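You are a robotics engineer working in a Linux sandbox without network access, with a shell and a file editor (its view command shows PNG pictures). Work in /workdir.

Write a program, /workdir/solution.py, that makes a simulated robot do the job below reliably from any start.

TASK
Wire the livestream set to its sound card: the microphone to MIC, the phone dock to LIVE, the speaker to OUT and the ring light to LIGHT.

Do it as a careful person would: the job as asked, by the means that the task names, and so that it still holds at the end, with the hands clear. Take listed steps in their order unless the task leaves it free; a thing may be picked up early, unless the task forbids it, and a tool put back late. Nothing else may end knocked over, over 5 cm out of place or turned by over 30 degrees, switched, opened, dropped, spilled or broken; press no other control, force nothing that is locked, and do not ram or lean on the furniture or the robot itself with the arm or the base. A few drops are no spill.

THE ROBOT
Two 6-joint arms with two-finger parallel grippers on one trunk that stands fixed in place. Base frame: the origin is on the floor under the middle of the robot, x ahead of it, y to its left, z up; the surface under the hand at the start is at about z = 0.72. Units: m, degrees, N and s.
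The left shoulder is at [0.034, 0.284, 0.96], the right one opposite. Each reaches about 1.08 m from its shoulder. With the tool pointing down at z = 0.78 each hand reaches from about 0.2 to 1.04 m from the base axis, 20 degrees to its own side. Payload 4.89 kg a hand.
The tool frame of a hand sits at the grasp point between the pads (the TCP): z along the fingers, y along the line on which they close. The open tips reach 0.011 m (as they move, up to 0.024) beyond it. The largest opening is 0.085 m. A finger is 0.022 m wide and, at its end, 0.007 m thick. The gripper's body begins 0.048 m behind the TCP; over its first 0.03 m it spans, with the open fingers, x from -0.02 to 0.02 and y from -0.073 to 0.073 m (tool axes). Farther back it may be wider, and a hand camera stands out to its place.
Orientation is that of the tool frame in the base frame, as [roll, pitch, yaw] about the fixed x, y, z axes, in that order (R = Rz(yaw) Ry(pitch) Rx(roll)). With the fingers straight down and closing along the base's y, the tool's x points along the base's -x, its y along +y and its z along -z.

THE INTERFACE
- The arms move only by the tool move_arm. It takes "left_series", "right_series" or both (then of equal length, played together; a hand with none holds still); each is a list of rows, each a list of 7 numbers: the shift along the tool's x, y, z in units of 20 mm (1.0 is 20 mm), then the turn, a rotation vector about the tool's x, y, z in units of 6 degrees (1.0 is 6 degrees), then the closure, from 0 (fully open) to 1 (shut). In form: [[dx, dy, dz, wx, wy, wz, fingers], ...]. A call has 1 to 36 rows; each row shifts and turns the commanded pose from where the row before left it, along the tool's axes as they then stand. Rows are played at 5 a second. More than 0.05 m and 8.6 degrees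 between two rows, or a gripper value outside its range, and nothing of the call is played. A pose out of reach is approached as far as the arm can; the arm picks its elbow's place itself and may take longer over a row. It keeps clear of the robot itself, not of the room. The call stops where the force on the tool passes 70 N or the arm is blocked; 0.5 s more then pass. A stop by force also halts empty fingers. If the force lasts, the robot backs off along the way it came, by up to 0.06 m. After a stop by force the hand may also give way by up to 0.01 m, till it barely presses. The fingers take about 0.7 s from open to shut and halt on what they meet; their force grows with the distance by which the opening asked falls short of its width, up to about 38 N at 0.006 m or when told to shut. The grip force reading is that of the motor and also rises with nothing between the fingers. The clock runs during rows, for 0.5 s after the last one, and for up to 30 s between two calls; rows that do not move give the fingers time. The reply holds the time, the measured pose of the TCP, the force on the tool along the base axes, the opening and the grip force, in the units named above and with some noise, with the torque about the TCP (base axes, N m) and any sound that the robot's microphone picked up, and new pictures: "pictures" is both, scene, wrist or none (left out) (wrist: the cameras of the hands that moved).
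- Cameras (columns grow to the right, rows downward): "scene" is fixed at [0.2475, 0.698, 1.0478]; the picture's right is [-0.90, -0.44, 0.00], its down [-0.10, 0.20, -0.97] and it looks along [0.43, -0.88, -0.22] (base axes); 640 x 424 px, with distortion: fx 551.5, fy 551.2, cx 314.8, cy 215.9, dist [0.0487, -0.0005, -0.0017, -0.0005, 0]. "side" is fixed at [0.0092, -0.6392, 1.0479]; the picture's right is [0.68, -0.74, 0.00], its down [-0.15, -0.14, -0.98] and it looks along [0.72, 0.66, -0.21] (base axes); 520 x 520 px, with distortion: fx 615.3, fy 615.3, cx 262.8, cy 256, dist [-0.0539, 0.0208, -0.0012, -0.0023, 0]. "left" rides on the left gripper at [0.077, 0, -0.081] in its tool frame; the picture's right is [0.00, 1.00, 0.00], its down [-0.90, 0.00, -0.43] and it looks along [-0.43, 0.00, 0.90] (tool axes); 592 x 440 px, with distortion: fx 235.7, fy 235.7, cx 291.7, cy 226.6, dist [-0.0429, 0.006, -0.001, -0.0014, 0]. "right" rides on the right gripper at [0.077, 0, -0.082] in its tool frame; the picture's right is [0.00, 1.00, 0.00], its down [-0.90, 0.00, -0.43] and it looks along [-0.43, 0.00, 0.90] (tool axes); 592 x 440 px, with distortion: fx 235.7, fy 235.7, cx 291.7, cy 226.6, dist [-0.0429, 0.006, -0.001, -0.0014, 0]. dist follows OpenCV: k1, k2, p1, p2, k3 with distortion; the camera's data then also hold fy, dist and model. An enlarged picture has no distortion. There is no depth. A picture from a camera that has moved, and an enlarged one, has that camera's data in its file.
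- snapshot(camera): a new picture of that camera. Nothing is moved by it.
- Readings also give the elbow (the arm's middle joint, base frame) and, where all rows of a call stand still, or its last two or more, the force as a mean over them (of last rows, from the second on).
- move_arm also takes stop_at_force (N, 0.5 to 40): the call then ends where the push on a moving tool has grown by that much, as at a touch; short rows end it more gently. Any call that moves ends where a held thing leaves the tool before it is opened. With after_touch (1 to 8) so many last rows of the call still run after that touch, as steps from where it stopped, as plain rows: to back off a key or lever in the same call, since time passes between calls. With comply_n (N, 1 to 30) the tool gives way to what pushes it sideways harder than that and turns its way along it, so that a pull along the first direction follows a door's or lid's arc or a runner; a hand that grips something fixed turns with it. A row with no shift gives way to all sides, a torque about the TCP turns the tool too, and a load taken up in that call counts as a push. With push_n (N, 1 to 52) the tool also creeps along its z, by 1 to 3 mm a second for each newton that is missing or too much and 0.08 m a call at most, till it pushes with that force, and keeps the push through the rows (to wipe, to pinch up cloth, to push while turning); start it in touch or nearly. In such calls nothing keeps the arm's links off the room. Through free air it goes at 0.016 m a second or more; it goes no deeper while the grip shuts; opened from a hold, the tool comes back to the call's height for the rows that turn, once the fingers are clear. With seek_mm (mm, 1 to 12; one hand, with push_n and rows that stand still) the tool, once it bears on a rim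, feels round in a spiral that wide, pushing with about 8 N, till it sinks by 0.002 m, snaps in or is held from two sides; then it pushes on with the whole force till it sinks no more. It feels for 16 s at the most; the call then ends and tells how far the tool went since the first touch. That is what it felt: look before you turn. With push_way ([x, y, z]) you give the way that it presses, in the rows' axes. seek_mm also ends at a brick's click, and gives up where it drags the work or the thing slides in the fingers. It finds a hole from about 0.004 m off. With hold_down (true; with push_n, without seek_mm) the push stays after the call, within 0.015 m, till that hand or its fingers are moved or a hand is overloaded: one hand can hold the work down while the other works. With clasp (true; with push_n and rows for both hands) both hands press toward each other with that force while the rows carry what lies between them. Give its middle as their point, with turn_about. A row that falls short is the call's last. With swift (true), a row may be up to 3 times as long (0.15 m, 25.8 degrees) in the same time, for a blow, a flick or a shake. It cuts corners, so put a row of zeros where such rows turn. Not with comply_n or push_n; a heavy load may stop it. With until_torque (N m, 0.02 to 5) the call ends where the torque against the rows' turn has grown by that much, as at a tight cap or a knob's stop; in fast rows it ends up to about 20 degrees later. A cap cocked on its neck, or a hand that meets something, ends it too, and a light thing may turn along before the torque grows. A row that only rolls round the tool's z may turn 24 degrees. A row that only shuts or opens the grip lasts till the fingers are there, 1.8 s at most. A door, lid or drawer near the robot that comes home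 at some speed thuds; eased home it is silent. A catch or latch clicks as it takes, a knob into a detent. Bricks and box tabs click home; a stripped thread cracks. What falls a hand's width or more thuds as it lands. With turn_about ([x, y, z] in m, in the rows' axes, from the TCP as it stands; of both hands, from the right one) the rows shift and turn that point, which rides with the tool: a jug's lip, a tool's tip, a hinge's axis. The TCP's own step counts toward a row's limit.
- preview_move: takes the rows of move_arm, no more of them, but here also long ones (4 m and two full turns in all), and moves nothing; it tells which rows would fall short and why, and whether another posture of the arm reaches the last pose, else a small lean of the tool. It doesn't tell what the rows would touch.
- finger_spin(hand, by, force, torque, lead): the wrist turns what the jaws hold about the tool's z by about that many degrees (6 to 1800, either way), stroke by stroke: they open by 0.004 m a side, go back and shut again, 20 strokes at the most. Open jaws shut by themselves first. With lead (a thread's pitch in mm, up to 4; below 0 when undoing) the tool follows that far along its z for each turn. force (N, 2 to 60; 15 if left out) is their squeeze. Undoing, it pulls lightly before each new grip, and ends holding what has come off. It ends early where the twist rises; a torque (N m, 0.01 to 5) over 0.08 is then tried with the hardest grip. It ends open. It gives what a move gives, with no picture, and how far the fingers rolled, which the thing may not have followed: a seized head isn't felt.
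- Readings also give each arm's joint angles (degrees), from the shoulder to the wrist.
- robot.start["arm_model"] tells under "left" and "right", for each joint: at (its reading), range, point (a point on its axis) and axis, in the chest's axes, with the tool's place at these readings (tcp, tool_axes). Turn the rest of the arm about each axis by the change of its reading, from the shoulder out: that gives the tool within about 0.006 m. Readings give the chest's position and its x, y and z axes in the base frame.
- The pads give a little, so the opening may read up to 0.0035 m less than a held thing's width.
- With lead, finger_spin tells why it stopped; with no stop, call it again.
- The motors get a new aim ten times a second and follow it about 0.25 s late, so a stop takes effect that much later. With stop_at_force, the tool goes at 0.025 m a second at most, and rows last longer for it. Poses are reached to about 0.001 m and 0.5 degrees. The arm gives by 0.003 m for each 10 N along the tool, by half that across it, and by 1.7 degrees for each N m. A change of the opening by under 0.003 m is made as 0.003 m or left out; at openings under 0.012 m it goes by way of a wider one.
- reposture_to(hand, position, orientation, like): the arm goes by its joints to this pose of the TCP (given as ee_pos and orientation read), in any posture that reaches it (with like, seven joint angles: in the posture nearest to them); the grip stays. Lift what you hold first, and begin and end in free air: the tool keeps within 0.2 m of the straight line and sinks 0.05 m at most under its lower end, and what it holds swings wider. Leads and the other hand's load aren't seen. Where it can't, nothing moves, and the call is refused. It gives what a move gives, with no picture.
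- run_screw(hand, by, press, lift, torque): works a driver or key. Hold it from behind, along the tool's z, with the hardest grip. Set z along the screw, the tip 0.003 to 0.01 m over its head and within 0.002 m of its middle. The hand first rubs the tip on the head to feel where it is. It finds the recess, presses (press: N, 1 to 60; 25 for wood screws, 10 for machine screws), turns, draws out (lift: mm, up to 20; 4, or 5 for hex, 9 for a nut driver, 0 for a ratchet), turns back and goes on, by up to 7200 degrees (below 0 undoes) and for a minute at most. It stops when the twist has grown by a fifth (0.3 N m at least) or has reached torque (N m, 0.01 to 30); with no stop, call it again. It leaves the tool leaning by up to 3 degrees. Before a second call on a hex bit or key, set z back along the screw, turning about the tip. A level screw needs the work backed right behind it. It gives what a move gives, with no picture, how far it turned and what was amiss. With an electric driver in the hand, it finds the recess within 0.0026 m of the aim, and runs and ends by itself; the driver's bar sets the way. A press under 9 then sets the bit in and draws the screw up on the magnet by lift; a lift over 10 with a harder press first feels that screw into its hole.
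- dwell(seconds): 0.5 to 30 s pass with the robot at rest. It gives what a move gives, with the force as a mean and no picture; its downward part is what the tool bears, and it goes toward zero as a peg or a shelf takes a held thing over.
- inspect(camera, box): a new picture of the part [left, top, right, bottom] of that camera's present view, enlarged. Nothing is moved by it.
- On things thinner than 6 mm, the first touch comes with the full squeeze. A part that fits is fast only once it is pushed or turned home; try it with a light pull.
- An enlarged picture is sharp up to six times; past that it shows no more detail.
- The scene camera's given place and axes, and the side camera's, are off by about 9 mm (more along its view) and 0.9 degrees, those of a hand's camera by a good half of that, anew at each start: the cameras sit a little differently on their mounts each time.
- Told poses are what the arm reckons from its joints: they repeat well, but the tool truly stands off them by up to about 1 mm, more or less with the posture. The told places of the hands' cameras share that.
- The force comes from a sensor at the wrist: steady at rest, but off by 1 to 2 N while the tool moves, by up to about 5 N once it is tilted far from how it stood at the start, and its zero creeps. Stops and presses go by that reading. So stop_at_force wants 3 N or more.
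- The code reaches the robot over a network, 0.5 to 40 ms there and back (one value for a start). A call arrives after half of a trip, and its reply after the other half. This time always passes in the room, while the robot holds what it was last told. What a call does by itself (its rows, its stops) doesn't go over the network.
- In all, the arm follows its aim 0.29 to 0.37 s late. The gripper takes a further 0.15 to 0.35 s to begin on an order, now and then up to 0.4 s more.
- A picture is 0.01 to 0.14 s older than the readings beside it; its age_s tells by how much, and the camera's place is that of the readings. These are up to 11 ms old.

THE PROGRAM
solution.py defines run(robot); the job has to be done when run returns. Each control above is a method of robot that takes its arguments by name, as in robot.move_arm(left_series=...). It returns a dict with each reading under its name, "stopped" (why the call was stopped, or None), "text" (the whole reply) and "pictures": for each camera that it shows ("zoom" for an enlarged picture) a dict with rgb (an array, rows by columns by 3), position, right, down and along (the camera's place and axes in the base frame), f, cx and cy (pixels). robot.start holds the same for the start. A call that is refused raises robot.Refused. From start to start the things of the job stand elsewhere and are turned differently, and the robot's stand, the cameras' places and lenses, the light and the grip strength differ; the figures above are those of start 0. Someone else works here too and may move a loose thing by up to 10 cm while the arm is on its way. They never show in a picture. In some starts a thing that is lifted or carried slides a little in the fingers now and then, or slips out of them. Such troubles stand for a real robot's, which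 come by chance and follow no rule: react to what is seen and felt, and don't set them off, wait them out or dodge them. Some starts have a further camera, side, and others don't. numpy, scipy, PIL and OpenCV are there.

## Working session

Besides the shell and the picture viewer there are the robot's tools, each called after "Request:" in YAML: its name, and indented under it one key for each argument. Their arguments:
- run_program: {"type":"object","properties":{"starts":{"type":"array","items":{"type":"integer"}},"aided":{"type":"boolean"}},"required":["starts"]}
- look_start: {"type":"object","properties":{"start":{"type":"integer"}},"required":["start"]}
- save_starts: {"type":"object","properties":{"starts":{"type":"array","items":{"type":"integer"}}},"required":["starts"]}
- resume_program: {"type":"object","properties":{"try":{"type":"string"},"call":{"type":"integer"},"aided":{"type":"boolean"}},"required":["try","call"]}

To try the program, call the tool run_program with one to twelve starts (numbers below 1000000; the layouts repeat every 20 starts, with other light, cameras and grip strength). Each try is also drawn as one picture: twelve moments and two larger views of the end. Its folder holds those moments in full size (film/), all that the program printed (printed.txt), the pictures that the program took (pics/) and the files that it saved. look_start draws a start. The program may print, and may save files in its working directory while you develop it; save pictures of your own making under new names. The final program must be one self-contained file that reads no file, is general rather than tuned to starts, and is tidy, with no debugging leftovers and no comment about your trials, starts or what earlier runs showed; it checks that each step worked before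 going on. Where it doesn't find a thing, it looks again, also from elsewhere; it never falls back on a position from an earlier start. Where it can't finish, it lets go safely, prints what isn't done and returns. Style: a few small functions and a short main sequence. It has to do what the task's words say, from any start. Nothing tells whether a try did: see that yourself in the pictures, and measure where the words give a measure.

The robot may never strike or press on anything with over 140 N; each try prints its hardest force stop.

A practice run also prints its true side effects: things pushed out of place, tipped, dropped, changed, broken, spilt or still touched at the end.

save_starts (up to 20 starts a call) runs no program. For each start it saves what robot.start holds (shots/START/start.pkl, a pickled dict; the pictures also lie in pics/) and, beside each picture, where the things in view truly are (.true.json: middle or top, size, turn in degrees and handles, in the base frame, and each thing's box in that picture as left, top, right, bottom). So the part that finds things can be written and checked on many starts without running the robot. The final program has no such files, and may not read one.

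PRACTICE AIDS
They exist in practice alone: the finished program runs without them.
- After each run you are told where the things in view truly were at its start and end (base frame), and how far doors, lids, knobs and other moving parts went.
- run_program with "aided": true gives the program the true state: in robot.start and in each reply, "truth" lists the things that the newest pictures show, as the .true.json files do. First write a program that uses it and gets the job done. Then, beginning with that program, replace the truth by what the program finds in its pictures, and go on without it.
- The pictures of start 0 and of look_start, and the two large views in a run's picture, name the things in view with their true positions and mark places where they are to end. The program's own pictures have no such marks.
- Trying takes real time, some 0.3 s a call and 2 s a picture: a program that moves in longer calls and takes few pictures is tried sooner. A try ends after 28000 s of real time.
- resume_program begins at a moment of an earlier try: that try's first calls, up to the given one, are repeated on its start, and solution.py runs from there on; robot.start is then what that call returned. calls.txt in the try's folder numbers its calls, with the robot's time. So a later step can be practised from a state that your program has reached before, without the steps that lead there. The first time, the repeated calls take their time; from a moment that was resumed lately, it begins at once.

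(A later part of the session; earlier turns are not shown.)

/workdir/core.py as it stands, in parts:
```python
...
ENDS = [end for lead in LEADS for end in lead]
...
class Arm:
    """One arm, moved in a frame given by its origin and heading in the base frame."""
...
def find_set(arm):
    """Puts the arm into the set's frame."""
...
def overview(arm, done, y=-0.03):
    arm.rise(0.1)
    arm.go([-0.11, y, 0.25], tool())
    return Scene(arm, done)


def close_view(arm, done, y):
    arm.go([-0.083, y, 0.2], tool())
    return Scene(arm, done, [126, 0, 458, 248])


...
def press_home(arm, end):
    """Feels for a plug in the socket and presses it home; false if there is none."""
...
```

Request:
run_program:
  starts: [1000,2101,3202,4303,5404,6505,7606,8707,9808,10909]
  aided: false

```text
start 1000: the program ran to its end; ended at 387 s after 276 calls; force stops 0; side effects: none; picture: runs/020_start1000/film.png
truly, at the start (base frame, m): red lead middle [0.495, 0.179, 0.723]; red plug middle [0.592, 0.228, 0.727], turned -88.0 degrees; red plug middle [0.595, 0.137, 0.727], turned -88.0 degrees; white lead middle [0.562, 0.047, 0.723]; white plug middle [0.643, 0.103, 0.725], turned -83.0 degrees; white plug middle [0.654, 0.011, 0.725], turned -83.0 degrees; yellow lead middle [0.588, -0.061, 0.723]; yellow plug middle [0.69, -0.071, 0.726], turned -122.0 degrees; yellow plug middle [0.641, -0.148, 0.726], turned -122.0 degrees; black lead middle [0.601, -0.312, 0.723]; black plug middle [0.676, -0.246, 0.725], turned -76.0 degrees; black plug middle [0.698, -0.335, 0.726], turned -76.0 degrees; shadow drum middle [0.62, -0.455, 0.759], turned -90.0 degrees; electric candle middle [0.575, -0.54, 0.762], turned -90.0 degrees
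truly, at the end (base frame, m): red lead middle [0.655, 0.151, 0.745]; red plug middle [0.742, 0.24, 0.756], turned -90.0 degrees; red plug middle [0.742, 0.062, 0.756], turned -90.0 degrees; white lead middle [0.646, 0.084, 0.746]; white plug middle [0.731, 0.142, 0.756], turned -90.0 degrees; white plug middle [0.731, 0.026, 0.756], turned -90.0 degrees; yellow lead middle [0.646, -0.105, 0.744]; yellow plug middle [0.735, -0.046, 0.756], turned -90.0 degrees; yellow plug middle [0.734, -0.165, 0.756], turned -90.0 degrees; black lead middle [0.655, -0.171, 0.749]; black plug middle [0.732, -0.082, 0.756], turned -90.0 degrees; black plug middle [0.733, -0.262, 0.756], turned -90.0 degrees; phin leaflet middle [0.934, -0.01, 0.853], turned 90.0 degrees
All four leads are plugged in.

start 2101: the program ran to its end; ended at 358 s after 260 calls; force stops 0; side effects: none; picture: runs/020_start2101/film.png
truly, at the start (base frame, m): red lead middle [0.505, 0.16, 0.725]; red plug middle [0.592, 0.219, 0.727], turned -84.0 degrees; red plug middle [0.614, 0.127, 0.727], turned -84.0 degrees; white lead middle [0.541, 0.108, 0.723]; white plug middle [0.623, 0.162, 0.725], turned -85.0 degrees; white plug middle [0.632, 0.07, 0.725], turned -85.0 degrees; yellow lead middle [0.522, -0.022, 0.723]; yellow plug middle [0.608, 0.032, 0.726], turned -85.0 degrees; yellow plug middle [0.617, -0.06, 0.726], turned -85.0 degrees; black lead middle [0.466, -0.175, 0.723]; black plug middle [0.56, -0.141, 0.725], turned -97.0 degrees; black plug middle [0.548, -0.232, 0.726], turned -97.0 degrees; shadow drum middle [0.57, -0.405, 0.759], turned -90.0 degrees; sweets tray leaflet middle [0.884, -0.4, 0.853], turned 90.0 degrees; electric candle middle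 [0.525, -0.49, 0.762], turned -90.0 degrees; green lantern roof middle [0.705, -0.505, 0.741], turned -90.0 degrees
truly, at the end (base frame, m): red lead middle [0.605, 0.201, 0.749]; red plug middle [0.693, 0.29, 0.756], turned -90.0 degrees; red plug middle [0.693, 0.112, 0.756], turned -90.0 degrees; white lead middle [0.597, 0.134, 0.743]; white plug middle [0.681, 0.192, 0.756], turned -90.0 degrees; white plug middle [0.681, 0.076, 0.755], turned -90.0 degrees; yellow lead middle [0.597, -0.056, 0.744]; yellow plug middle [0.685, 0.004, 0.756], turned -90.0 degrees; yellow plug middle [0.685, -0.115, 0.756], turned -90.0 degrees; black lead middle [0.605, -0.121, 0.748]; black plug middle [0.682, -0.032, 0.756], turned -89.0 degrees; black plug middle [0.682, -0.212, 0.756], turned -90.0 degrees; phin leaflet middle [0.884, 0.04, 0.853], turned 90.0 degrees
All four leads are plugged in.

start 3202: the program ran to its end; ended at 385 s after 279 calls; force stops 0; side effects: none; picture: runs/020_start3202/film.png
truly, at the start (base frame, m): red lead middle [0.533, 0.232, 0.723]; red plug middle [0.642, 0.229, 0.727], turned -117.0 degrees; red plug middle [0.601, 0.147, 0.727], turned -116.0 degrees; white lead middle [0.57, 0.081, 0.723]; white plug middle [0.668, 0.095, 0.725], turned -110.0 degrees; white plug middle [0.636, 0.008, 0.725], turned -110.0 degrees; yellow lead middle [0.545, -0.034, 0.723]; yellow plug middle [0.645, -0.051, 0.726], turned -126.0 degrees; yellow plug middle [0.59, -0.125, 0.726], turned -126.0 degrees; black lead middle [0.605, -0.24, 0.723]; black plug middle [0.703, -0.221, 0.725], turned -107.0 degrees; black plug middle [0.677, -0.309, 0.726], turned -106.0 degrees; shadow drum middle [0.62, -0.455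, 0.759], turned -90.0 degrees; electric candle middle [0.575, -0.54, 0.762], turned -90.0 degrees; sweets tray leaflet middle [0.934, -0.45, 0.853], turned 90.0 degrees; green lantern roof middle [0.755, -0.555, 0.741], turned -90.0 degrees
truly, at the end (base frame, m): red lead middle [0.656, 0.151, 0.745]; red plug middle [0.743, 0.24, 0.756], turned -90.0 degrees; red plug middle [0.743, 0.062, 0.756], turned -90.0 degrees; white lead middle [0.646, 0.084, 0.746]; white plug middle [0.731, 0.142, 0.756], turned -90.0 degrees; white plug middle [0.731, 0.026, 0.756], turned -90.0 degrees; yellow lead middle [0.646, -0.106, 0.743]; yellow plug middle [0.734, -0.046, 0.756], turned -90.0 degrees; yellow plug middle [0.734, -0.165, 0.756], turned -90.0 degrees; black lead middle [0.655, -0.171, 0.748]; black plug middle [0.732, -0.082, 0.756], turned -90.0 degrees; black plug middle [0.733, -0.262, 0.756], turned -90.0 degrees; phin leaflet middle [0.934, -0.01, 0.853], turned 90.0 degrees
All four leads are plugged in.

start 4303: the program ran to its end; ended at 368 s after 269 calls; force stops 0; side effects: none; picture: runs/020_start4303/film.png
truly, at the start (base frame, m): red lead middle [0.409, -0.229, 0.719]; red plug middle [0.357, -0.133, 0.727], turned 3.0 degrees; red plug middle [0.449, -0.128, 0.727], turned 3.0 degrees; white lead middle [0.615, -0.099, 0.724]; white plug middle [0.601, -0.001, 0.725], turned -20.0 degrees; white plug middle [0.688, -0.032, 0.725], turned -20.0 degrees; yellow lead middle [0.684, -0.127, 0.723]; yellow plug middle [0.645, -0.034, 0.726], turned -4.0 degrees; yellow plug middle [0.737, -0.04, 0.726], turned -4.0 degrees; black lead middle [0.855, -0.13, 0.723]; black plug middle [0.813, -0.039, 0.725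], turned -3.0 degrees; black plug middle [0.905, -0.044, 0.726], turned -3.0 degrees; phin leaflet middle [0.61, 0.234, 0.853], turned -180.0 degrees; gold phin cup middle [0.455, 0.405, 0.75], turned -180.0 degrees; blue phin lid middle [0.34, 0.39, 0.737], turned -180.0 degrees; red phin cup middle [0.735, 0.415, 0.75], turned -180.0 degrees
truly, at the end (base frame, m): red lead middle [0.449, -0.044, 0.745]; red plug middle [0.36, 0.043, 0.756], turned 0.0 degrees; red plug middle [0.538, 0.043, 0.756], turned 0.0 degrees; white lead middle [0.516, -0.054, 0.75]; white plug middle [0.458, 0.031, 0.756], turned 0.0 degrees; white plug middle [0.574, 0.031, 0.757], turned 0.0 degrees; yellow lead middle [0.706, -0.053, 0.744]; yellow plug middle [0.646, 0.035, 0.756], turned 0.0 degrees; yellow plug middle [0.765, 0.035, 0.756], turned 0.0 degrees; black lead middle [0.771, -0.045, 0.748]; black plug middle [0.682, 0.032, 0.756], turned 0.0 degrees; black plug middle [0.862, 0.032, 0.756], turned 0.0 degrees; phin leaflet middle [0.61, 0.234, 0.853], turned -180.0 degrees; blue phin lid middle [0.34, 0.39, 0.737], turned -180.0 degrees; gold phin cup middle [0.455, 0.405, 0.75], turned -180.0 degrees
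All four leads are plugged in.

start 5404: the program ran to its end; ended at 370 s after 265 calls; force stops 0; side effects: none; picture: runs/020_start5404/film.png
truly, at the start (base frame, m): red lead middle [0.524, 0.223, 0.723]; red plug middle [0.63, 0.25, 0.727], turned -101.0 degrees; red plug middle [0.612, 0.16, 0.727], turned -101.0 degrees; white lead middle [0.528, 0.084, 0.723]; white plug middle [0.625, 0.102, 0.725], turned -108.0 degrees; white plug middle [0.597, 0.014, 0.725], turned -108.0 degrees; yellow lead middle [0.532, -0.126, 0.723]; yellow plug middle [0.614, -0.066, 0.726], turned -81.0 degrees; yellow plug middle [0.629, -0.157, 0.726], turned -81.0 degrees; black lead middle [0.485, -0.297, 0.723]; black plug middle [0.567, -0.241, 0.725], turned -83.0 degrees; black plug middle [0.578, -0.332, 0.726], turned -83.0 degrees; shadow drum middle [0.57, -0.505, 0.759], turned -90.0 degrees; electric candle middle [0.525, -0.59, 0.762], turned -90.0 degrees; phin leaflet middle [0.884, -0.06, 0.853], turned 90.0 degrees
truly, at the end (base frame, m): red lead middle [0.605, 0.101, 0.747]; red plug middle [0.693, 0.19, 0.756], turned -90.0 degrees; red plug middle [0.693, 0.012, 0.756], turned -90.0 degrees; white lead middle [0.597, 0.034, 0.744]; white plug middle [0.681, 0.092, 0.756], turned -89.0 degrees; white plug middle [0.681, -0.024, 0.756], turned -90.0 degrees; yellow lead middle [0.597, -0.155, 0.744]; yellow plug middle [0.685, -0.096, 0.756], turned -90.0 degrees; yellow plug middle [0.685, -0.215, 0.756], turned -90.0 degrees; black lead middle [0.605, -0.221, 0.748]; black plug middle [0.682, -0.132, 0.756], turned -89.0 degrees; black plug middle [0.683, -0.312, 0.756], turned -91.0 degrees; phin leaflet middle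 [0.884, -0.06, 0.853], turned 90.0 degrees
All four leads are plugged in.

start 6505: the program ran to its end; ended at 608 s after 427 calls; force stops 0; side effects: none; picture: runs/020_start6505/film.png
truly, at the start (base frame, m): red lead middle [0.562, 0.256, 0.723]; red plug middle [0.671, 0.248, 0.727], turned -119.0 degrees; red plug middle [0.626, 0.168, 0.727], turned -119.0 degrees; white lead middle [0.507, 0.011, 0.722]; white plug middle [0.545, 0.093, 0.725], turned -62.0 degrees; white plug middle [0.622, 0.008, 0.725], turned -72.0 degrees; yellow lead middle [0.539, 0.014, 0.724]; yellow plug middle [0.647, 0.043, 0.726], turned -96.0 degrees; yellow plug middle [0.611, -0.04, 0.726], turned -91.0 degrees; black lead middle [0.618, -0.315, 0.723]; black plug middle [0.688, -0.244, 0.725], turned -73.0 degrees; black plug middle [0.716, -0.332, 0.726], turned -72.0 degrees; shadow drum middle [0.62, -0.455, 0.759], turned -90.0 degrees; sweets tray leaflet middle [0.934, -0.45, 0.853], turned 90.0 degrees; electric candle middle [0.575, -0.54, 0.762], turned -90.0 degrees; green lantern roof middle [0.755, -0.555, 0.741], turned -90.0 degrees
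truly, at the end (base frame, m): red lead middle [0.656, 0.151, 0.745]; red plug middle [0.743, 0.24, 0.756], turned -90.0 degrees; red plug middle [0.743, 0.062, 0.756], turned -90.0 degrees; white lead middle [0.646, 0.084, 0.745]; white plug middle [0.731, 0.142, 0.756], turned -90.0 degrees; white plug middle [0.731, 0.026, 0.756], turned -90.0 degrees; yellow lead middle [0.647, -0.104, 0.744]; yellow plug middle [0.735, -0.046, 0.756], turned -90.0 degrees; yellow plug middle [0.735, -0.165, 0.756], turned -90.0 degrees; black lead middle [0.655, -0.171, 0.748]; black plug middle [0.732, -0.082, 0.756], turned -90.0 degrees; black plug middle [0.732, -0.262, 0.756], turned -91.0 degrees; phin leaflet middle [0.934, -0.01, 0.853], turned 90.0 degrees
red lead: the plug did not go in
yellow lead: no place to drag the plug to
All four leads are plugged in.

start 7606: the program ran to its end; ended at 545 s after 375 calls; force stops 0; side effects: none; picture: runs/020_start7606/film.png
truly, at the start (base frame, m): red lead middle [0.586, 0.27, 0.723]; red plug middle [0.695, 0.278, 0.727], turned -111.0 degrees; red plug middle [0.662, 0.192, 0.727], turned -111.0 degrees; white lead middle [0.567, -0.056, 0.724]; white plug middle [0.652, -0.005, 0.725], turned -87.0 degrees; white plug middle [0.657, -0.097, 0.725], turned -88.0 degrees; yellow lead middle [0.545, -0.05, 0.726]; yellow plug middle [0.615, -0.045, 0.726], turned 112.0 degrees; yellow plug middle [0.619, -0.104, 0.732], turned 36.0 degrees; black lead middle [0.513, -0.186, 0.723]; black plug middle [0.607, -0.19, 0.725], turned -126.0 degrees; black plug middle [0.568, -0.277, 0.726], turned -124.0 degrees; shadow drum middle [0.62, -0.455, 0.759], turned -90.0 degrees
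truly, at the end (base frame, m): red lead middle [0.656, 0.151, 0.742]; red plug middle [0.743, 0.24, 0.756], turned -90.0 degrees; red plug middle [0.743, 0.062, 0.756], turned -90.0 degrees; white lead middle [0.665, 0.046, 0.744]; white plug middle [0.731, 0.141, 0.756], turned -84.0 degrees; white plug middle [0.73, 0.024, 0.756], turned -81.0 degrees; yellow lead middle [0.681, -0.076, 0.743]; yellow plug middle [0.735, -0.046, 0.756], turned 89.0 degrees; yellow plug middle [0.735, -0.165, 0.756], turned 89.0 degrees; black lead middle [0.655, -0.172, 0.747]; black plug middle [0.732, -0.082, 0.756], turned -89.0 degrees; black plug middle [0.733, -0.262, 0.756], turned -91.0 degrees; phin leaflet middle [0.934, -0.01, 0.853], turned 90.0 degrees
yellow lead: the plug did not go in
yellow lead: the lead caught while it was dragged
All four leads are plugged in.

start 8707: the program ran to its end; ended at 422 s after 304 calls; force stops 0; side effects: none; picture: runs/020_start8707/film.png
truly, at the start (base frame, m): red lead middle [0.586, 0.235, 0.723]; red plug middle [0.648, 0.325, 0.727], turned -59.0 degrees; red plug middle [0.695, 0.246, 0.727], turned -59.0 degrees; white lead middle [0.606, 0.022, 0.723]; white plug middle [0.689, 0.075, 0.725], turned -86.0 degrees; white plug middle [0.696, -0.017, 0.725], turned -86.0 degrees; yellow lead middle [0.552, 0.025, 0.724]; yellow plug middle [0.655, 0.025, 0.726], turned -115.0 degrees; yellow plug middle [0.613, -0.056, 0.726], turned -116.0 degrees; black lead middle [0.601, -0.237, 0.723]; black plug middle [0.683, -0.181, 0.725], turned -83.0 degrees; black plug middle [0.694, -0.272, 0.726], turned -83.0 degrees; shadow drum middle [0.62, -0.405, 0.759], turned -90.0 degrees; electric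 candle middle [0.575, -0.49, 0.762], turned -90.0 degrees
truly, at the end (base frame, m): red lead middle [0.654, 0.201, 0.745]; red plug middle [0.742, 0.29, 0.756], turned -90.0 degrees; red plug middle [0.741, 0.112, 0.756], turned -90.0 degrees; white lead middle [0.646, 0.134, 0.746]; white plug middle [0.731, 0.192, 0.756], turned -90.0 degrees; white plug middle [0.731, 0.076, 0.756], turned -90.0 degrees; yellow lead middle [0.647, -0.055, 0.743]; yellow plug middle [0.735, 0.004, 0.756], turned -90.0 degrees; yellow plug middle [0.735, -0.115, 0.756], turned -90.0 degrees; black lead middle [0.655, -0.121, 0.748]; black plug middle [0.732, -0.032, 0.756], turned -90.0 degrees; black plug middle [0.733, -0.212, 0.756], turned -90.0 degrees; phin leaflet middle [0.934, 0.04, 0.853], turned 90.0 degrees
All four leads are plugged in.

start 9808: the program ran to its end; ended at 405 s after 294 calls; force stops 0; side effects: none; picture: runs/020_start9808/film.png
truly, at the start (base frame, m): red lead middle [0.539, 0.215, 0.723]; red plug middle [0.639, 0.258, 0.727], turned -92.0 degrees; red plug middle [0.636, 0.166, 0.727], turned -92.0 degrees; white lead middle [0.609, 0.019, 0.723]; white plug middle [0.693, 0.063, 0.725], turned -87.0 degrees; white plug middle [0.698, -0.029, 0.725], turned -87.0 degrees; yellow lead middle [0.519, -0.034, 0.723]; yellow plug middle [0.588, 0.042, 0.726], turned -69.0 degrees; yellow plug middle [0.621, -0.044, 0.726], turned -69.0 degrees; black lead middle [0.586, -0.16, 0.723]; black plug middle [0.678, -0.12, 0.725], turned -94.0 degrees; black plug middle [0.672, -0.211, 0.726], turned -94.0 degrees; shadow drum middle [0.62, -0.455, 0.759], turned -90.0 degrees; electric candle middle [0.575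, -0.54, 0.762], turned -90.0 degrees
truly, at the end (base frame, m): red lead middle [0.655, 0.151, 0.745]; red plug middle [0.742, 0.24, 0.756], turned -90.0 degrees; red plug middle [0.743, 0.062, 0.756], turned -90.0 degrees; white lead middle [0.646, 0.089, 0.746]; white plug middle [0.731, 0.142, 0.756], turned -90.0 degrees; white plug middle [0.731, 0.026, 0.756], turned -90.0 degrees; yellow lead middle [0.646, -0.106, 0.746]; yellow plug middle [0.735, -0.046, 0.756], turned -90.0 degrees; yellow plug middle [0.735, -0.165, 0.756], turned -90.0 degrees; black lead middle [0.655, -0.172, 0.746]; black plug middle [0.732, -0.082, 0.756], turned -89.0 degrees; black plug middle [0.733, -0.262, 0.756], turned -90.0 degrees; phin leaflet middle [0.934, -0.01, 0.853], turned 90.0 degrees
All four leads are plugged in.

start 10909: the program ran to its end; ended at 381 s after 272 calls; force stops 0; side effects: none; picture: runs/020_start10909/film.png
truly, at the start (base frame, m): red lead middle [0.374, -0.193, 0.723]; red plug middle [0.356, -0.086, 0.727], turned -15.0 degrees; red plug middle [0.444, -0.11, 0.727], turned -15.0 degrees; white lead middle [0.685, -0.166, 0.724]; white plug middle [0.605, -0.109, 0.725], turned 26.0 degrees; white plug middle [0.688, -0.067, 0.725], turned 26.0 degrees; yellow lead middle [0.681, -0.098, 0.723]; yellow plug middle [0.622, -0.015, 0.726], turned 9.0 degrees; yellow plug middle [0.713, -0.002, 0.726], turned 9.0 degrees; black lead middle [0.844, -0.114, 0.723]; black plug middle [0.805, -0.022, 0.725], turned -5.0 degrees; black plug middle [0.896, -0.029, 0.726], turned -4.0 degrees; phin leaflet middle [0.61, 0.234, 0.853], turned -180.0 degrees; gold phin cup middle [0.455, 0.405, 0.75], turned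 -180.0 degrees; red phin cup middle [0.735, 0.415, 0.75], turned -180.0 degrees; small coffee glass middle [0.83, 0.387, 0.759], turned -180.0 degrees
truly, at the end (base frame, m): red lead middle [0.449, -0.044, 0.745]; red plug middle [0.36, 0.043, 0.756], turned 0.0 degrees; red plug middle [0.538, 0.043, 0.756], turned 0.0 degrees; white lead middle [0.516, -0.054, 0.744]; white plug middle [0.458, 0.031, 0.756], turned 0.0 degrees; white plug middle [0.574, 0.031, 0.755], turned 0.0 degrees; yellow lead middle [0.706, -0.053, 0.743]; yellow plug middle [0.646, 0.035, 0.756], turned 0.0 degrees; yellow plug middle [0.765, 0.035, 0.756], turned 0.0 degrees; black lead middle [0.772, -0.045, 0.747]; black plug middle [0.682, 0.032, 0.755], turned 1.0 degrees; black plug middle [0.862, 0.033, 0.756], turned 0.0 degrees; phin leaflet middle [0.61, 0.234, 0.853], turned -180.0 degrees; blue phin lid middle [0.34, 0.39, 0.737], turned -180.0 degrees; gold phin cup middle [0.455, 0.405, 0.75], turned -180.0 degrees
All four leads are plugged in.
```

```bash
cd /workdir && ls runs/020_start7606/ runs/020_start7606/film; ls runs/020_start7606/pics | wc -l; ls runs/020_start7606/pics | tail -50 | tr '\n' ' '; cat runs/020_start7606/pics/$(ls runs/020_start7606/pics | grep json | tail -1) | head -c 700
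```

```text
runs/020_start7606/:
calls.txt
film
film.png
pics
printed.txt
solution.py

runs/020_start7606/film:
00_0s.png
01_23s.png
02_59s.png
03_80s.png
04_103s.png
05_131s.png
06_176s.png
07_220s.png
08_281s.png
09_351s.png
10_459s.png
11_545s.png
82
036_right.json 036_right.png 038_zoom.json 038_zoom.png 081_right.json 081_right.png 084_zoom.json 084_zoom.png 124_right.json 124_right.png 126_zoom.json 126_zoom.png 153_right.json 153_right.png 156_zoom.json 156_zoom.png 183_right.json 183_right.png 185_zoom.json 185_zoom.png 218_right.json 218_right.png 221_zoom.json 221_zoom.png 248_right.json 248_right.png 250_zoom.json 250_zoom.png 265_right.json 265_right.png 267_zoom.json 267_zoom.png 281_right.json 281_right.png 284_zoom.json 284_zoom.png 299_right.json 299_right.png 301_zoom.json 301_zoom.png 331_right.json 331_right.png 333_zoom.json 333_zoom.png 359_right.json 359_right.png 361_zoom.json 361_zoom.png 387_right.json 387_right.png {"position": [0.5535, -0.04, 1.052], "right": [0.0003, 1.0, -0.0018], "down": [0.9007, 0.0005, 0.4346], "along": [0.4346, -0.0018, -0.9007], "f": 235.7, "cx": 291.7, "cy": 226.6, "fy": 235.7, "dist": [-0.0429, 0.006, -0.001, -0.0014, 0], "model": "radial", "age_s": 0.092}
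```

View /workdir/runs/020_start7606/film.png

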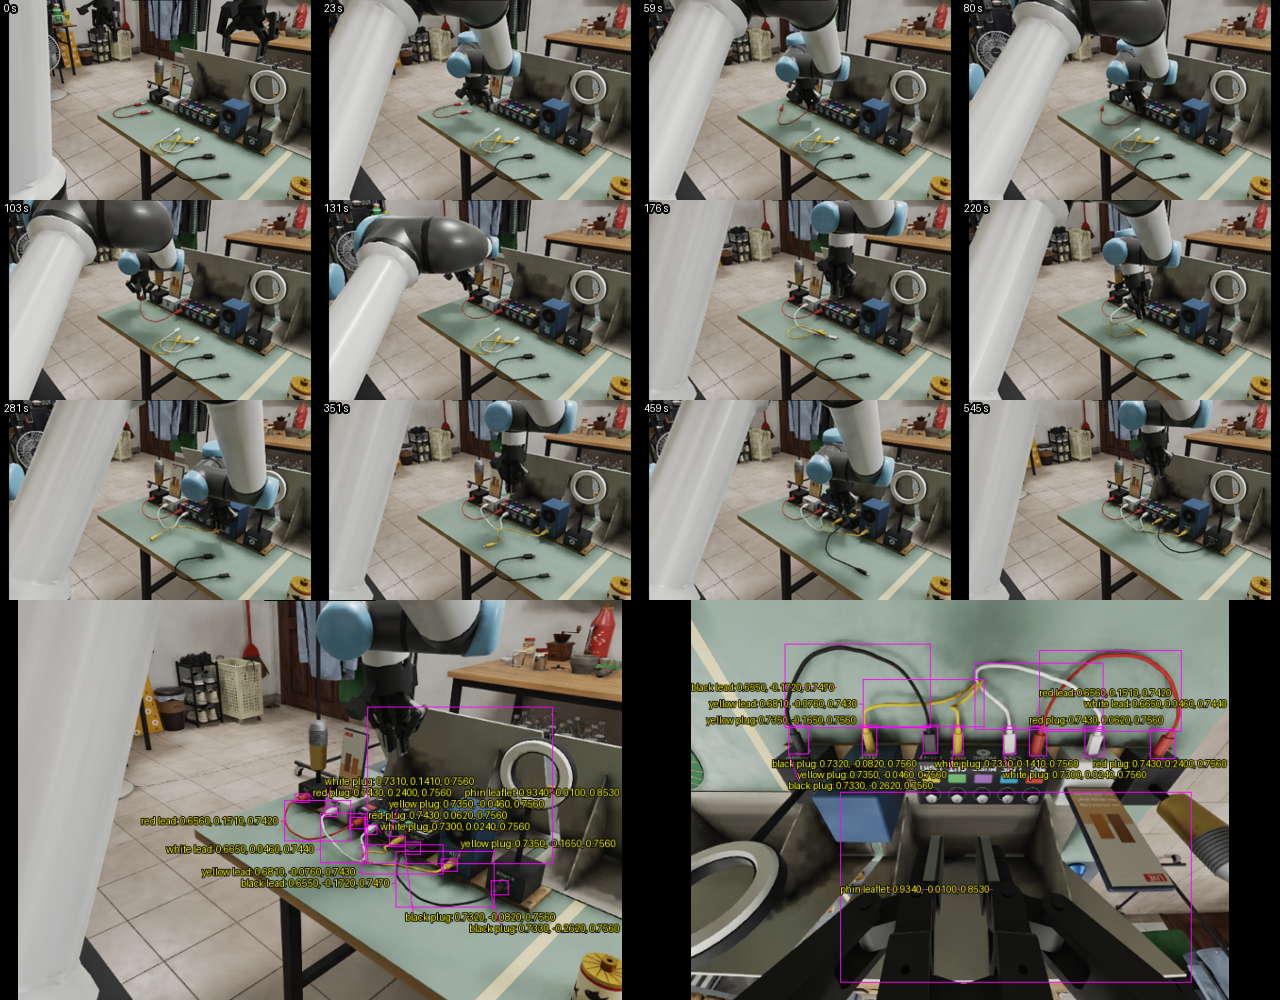

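```bash
cd /workdir && cp solution.py final_v5.py && tail -3 runs/020_start7606/calls.txt && cat > body.py <<'E'

def run(robot):
    arm = Arm(robot, "right")
    find_set(arm)
    overview(arm, set(ENDS)); close_view(arm, set(ENDS), 0.06)
    for end in ENDS[:4]:
        print(end.name, press_home(arm, end))
    overview(arm, set(ENDS)); close_view(arm, set(ENDS), 0.06)
    robot.dwell(seconds=20)
    overview(arm, set(ENDS))
E
cat core.py body.py debug.py > solution.py
python3 - <<'E'
import cv2,glob,numpy as np
def m(run,names,out):
    ims=[]
    for n in names:
        im=cv2.imread(f'/workdir/runs/{run}/pics/{n}.png')[::-1,::-1]; im=cv2.resize(im,(520,388)); cv2.putText(im,n,(5,380),0,0.7,(0,0,255),2); ims.append(im)
    cv2.imwrite(out,np.vstack([np.hstack(ims[i:i+3]) for i in range(0,len(ims),3)]))
m('020_start7606',['185_zoom','221_zoom','250_zoom','267_zoom','284_zoom','301_zoom'],'/workdir/v/m1.png')
E
ls runs/020_start6505/pics | grep zoom.png | tr '\n' ' '
```

```text
373 540.5 s move_arm
374 543.1 s move_arm
375 544.8 s move_arm
038_zoom.png 091_zoom.png 134_zoom.png 174_zoom.png 201_zoom.png 231_zoom.png 249_zoom.png 266_zoom.png 271_zoom.png 299_zoom.png 316_zoom.png 346_zoom.png 375_zoom.png 
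```

View /workdir/v/m1.png

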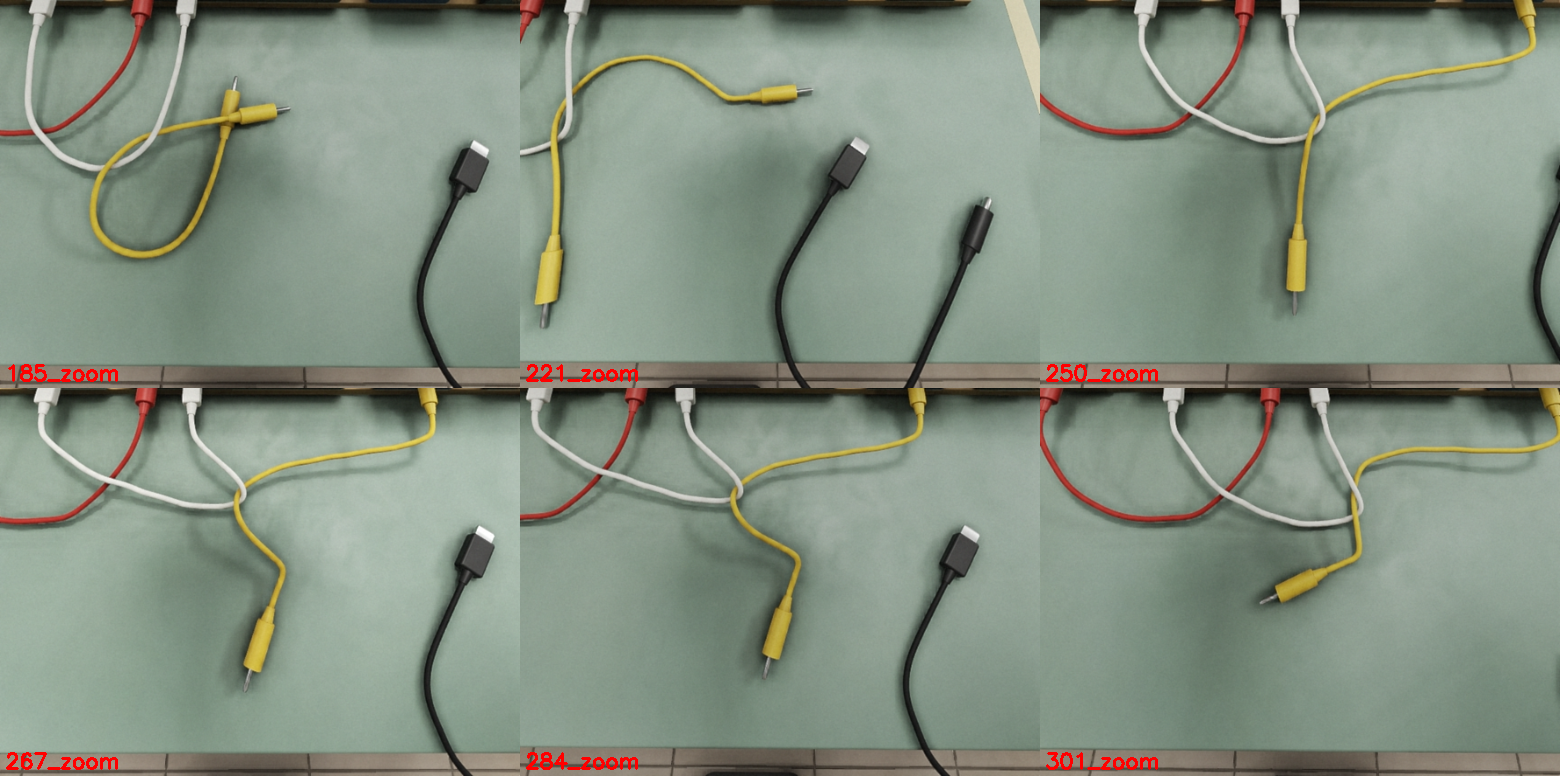

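Request:
resume_program:
  try: "runs/020_start7606"
  call: 375
  aided: true

```text
start 7606: the program crashed; ended at 736 s after 156 calls; force stops 0; side effects: none; picture: runs/021_start7606/film.png
truly, at the start (base frame, m): red lead middle [0.586, 0.27, 0.723]; red plug middle [0.695, 0.278, 0.727], turned -111.0 degrees; red plug middle [0.662, 0.192, 0.727], turned -111.0 degrees; white lead middle [0.567, -0.056, 0.724]; white plug middle [0.652, -0.005, 0.725], turned -87.0 degrees; white plug middle [0.657, -0.097, 0.725], turned -88.0 degrees; yellow lead middle [0.545, -0.05, 0.726]; yellow plug middle [0.615, -0.045, 0.726], turned 112.0 degrees; yellow plug middle [0.619, -0.104, 0.732], turned 36.0 degrees; black lead middle [0.513, -0.186, 0.723]; black plug middle [0.607, -0.19, 0.725], turned -126.0 degrees; black plug middle [0.568, -0.277, 0.726], turned -124.0 degrees; shadow drum middle [0.62, -0.455, 0.759], turned -90.0 degrees
truly, at the end (base frame, m): red lead middle [0.656, 0.151, 0.742]; red plug middle [0.743, 0.24, 0.756], turned -90.0 degrees; red plug middle [0.743, 0.062, 0.756], turned -90.0 degrees; white lead middle [0.665, 0.046, 0.744]; white plug middle [0.731, 0.141, 0.756], turned -84.0 degrees; white plug middle [0.73, 0.024, 0.756], turned -81.0 degrees; yellow lead middle [0.681, -0.076, 0.743]; yellow plug middle [0.735, -0.046, 0.756], turned 89.0 degrees; yellow plug middle [0.735, -0.165, 0.756], turned 89.0 degrees; black lead middle [0.655, -0.172, 0.747]; black plug middle [0.732, -0.082, 0.756], turned -89.0 degrees; black plug middle [0.733, -0.262, 0.756], turned -91.0 degrees; shadow drum middle [0.62, -0.455, 0.759], turned -90.0 degrees; electric candle middle [0.575, -0.54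, 0.762], turned -90.0 degrees; green lantern roof middle [0.755, -0.555, 0.741], turned -90.0 degrees; sweets tray leaflet middle [0.934, -0.45, 0.853], turned 90.0 degrees
Traceback (most recent call last):
  File "solution.py", line 682, in run
    try: _run(_ROBOT[0])
         ~~~~^^^^^^^^^^^
  File "solution.py", line 627, in run
    find_set(arm)
    ~~~~~~~~^^^^^
  File "solution.py", line 264, in find_set
    raise Trouble("the sound card was not found")
<run_path>.Trouble: the sound card was not found
```

```bash
cd /workdir && python3 - <<'E'
import cv2,glob,numpy as np
def m(run,names,out):
    ims=[]
    for n in names:
        im=cv2.imread(f'/workdir/runs/{run}/pics/{n}.png')[::-1,::-1]; im=cv2.resize(im,(520,388)); cv2.putText(im,n,(5,380),0,0.7,(0,0,255),2); ims.append(im)
    cv2.imwrite(out,np.vstack([np.hstack(ims[i:i+3]) for i in range(0,len(ims),3)]))
m('020_start6505',['038_zoom','091_zoom','134_zoom','231_zoom','249_zoom','266_zoom','271_zoom','299_zoom','316_zoom'],'/workdir/v/m2.png')
E
sed -n 34,80p runs/020_start6505/calls.txt | awk '{printf "%s:%s ", $1,$2}'
```

```text
34:45.2 35:47.6 36:48.4 37:50.5 38:53.3 39:59.5 40:61.2 41:62.1 42:62.9 43:63.8 44:64.6 45:65.5 46:66.3 47:67.2 48:68.0 49:68.9 50:69.7 51:70.6 52:71.5 53:72.3 54:73.2 55:74.0 56:74.8 57:75.7 58:76.5 59:77.4 60:78.3 61:79.1 62:80.0 63:80.8 64:81.7 65:82.5 66:83.4 67:86.4 68:88.2 69:89.9 70:92.5 71:93.4 72:95.5 73:95.5 74:98.5 75:98.5 76:101.5 77:102.3 78:104.7 79:105.5 80:107.4 
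```

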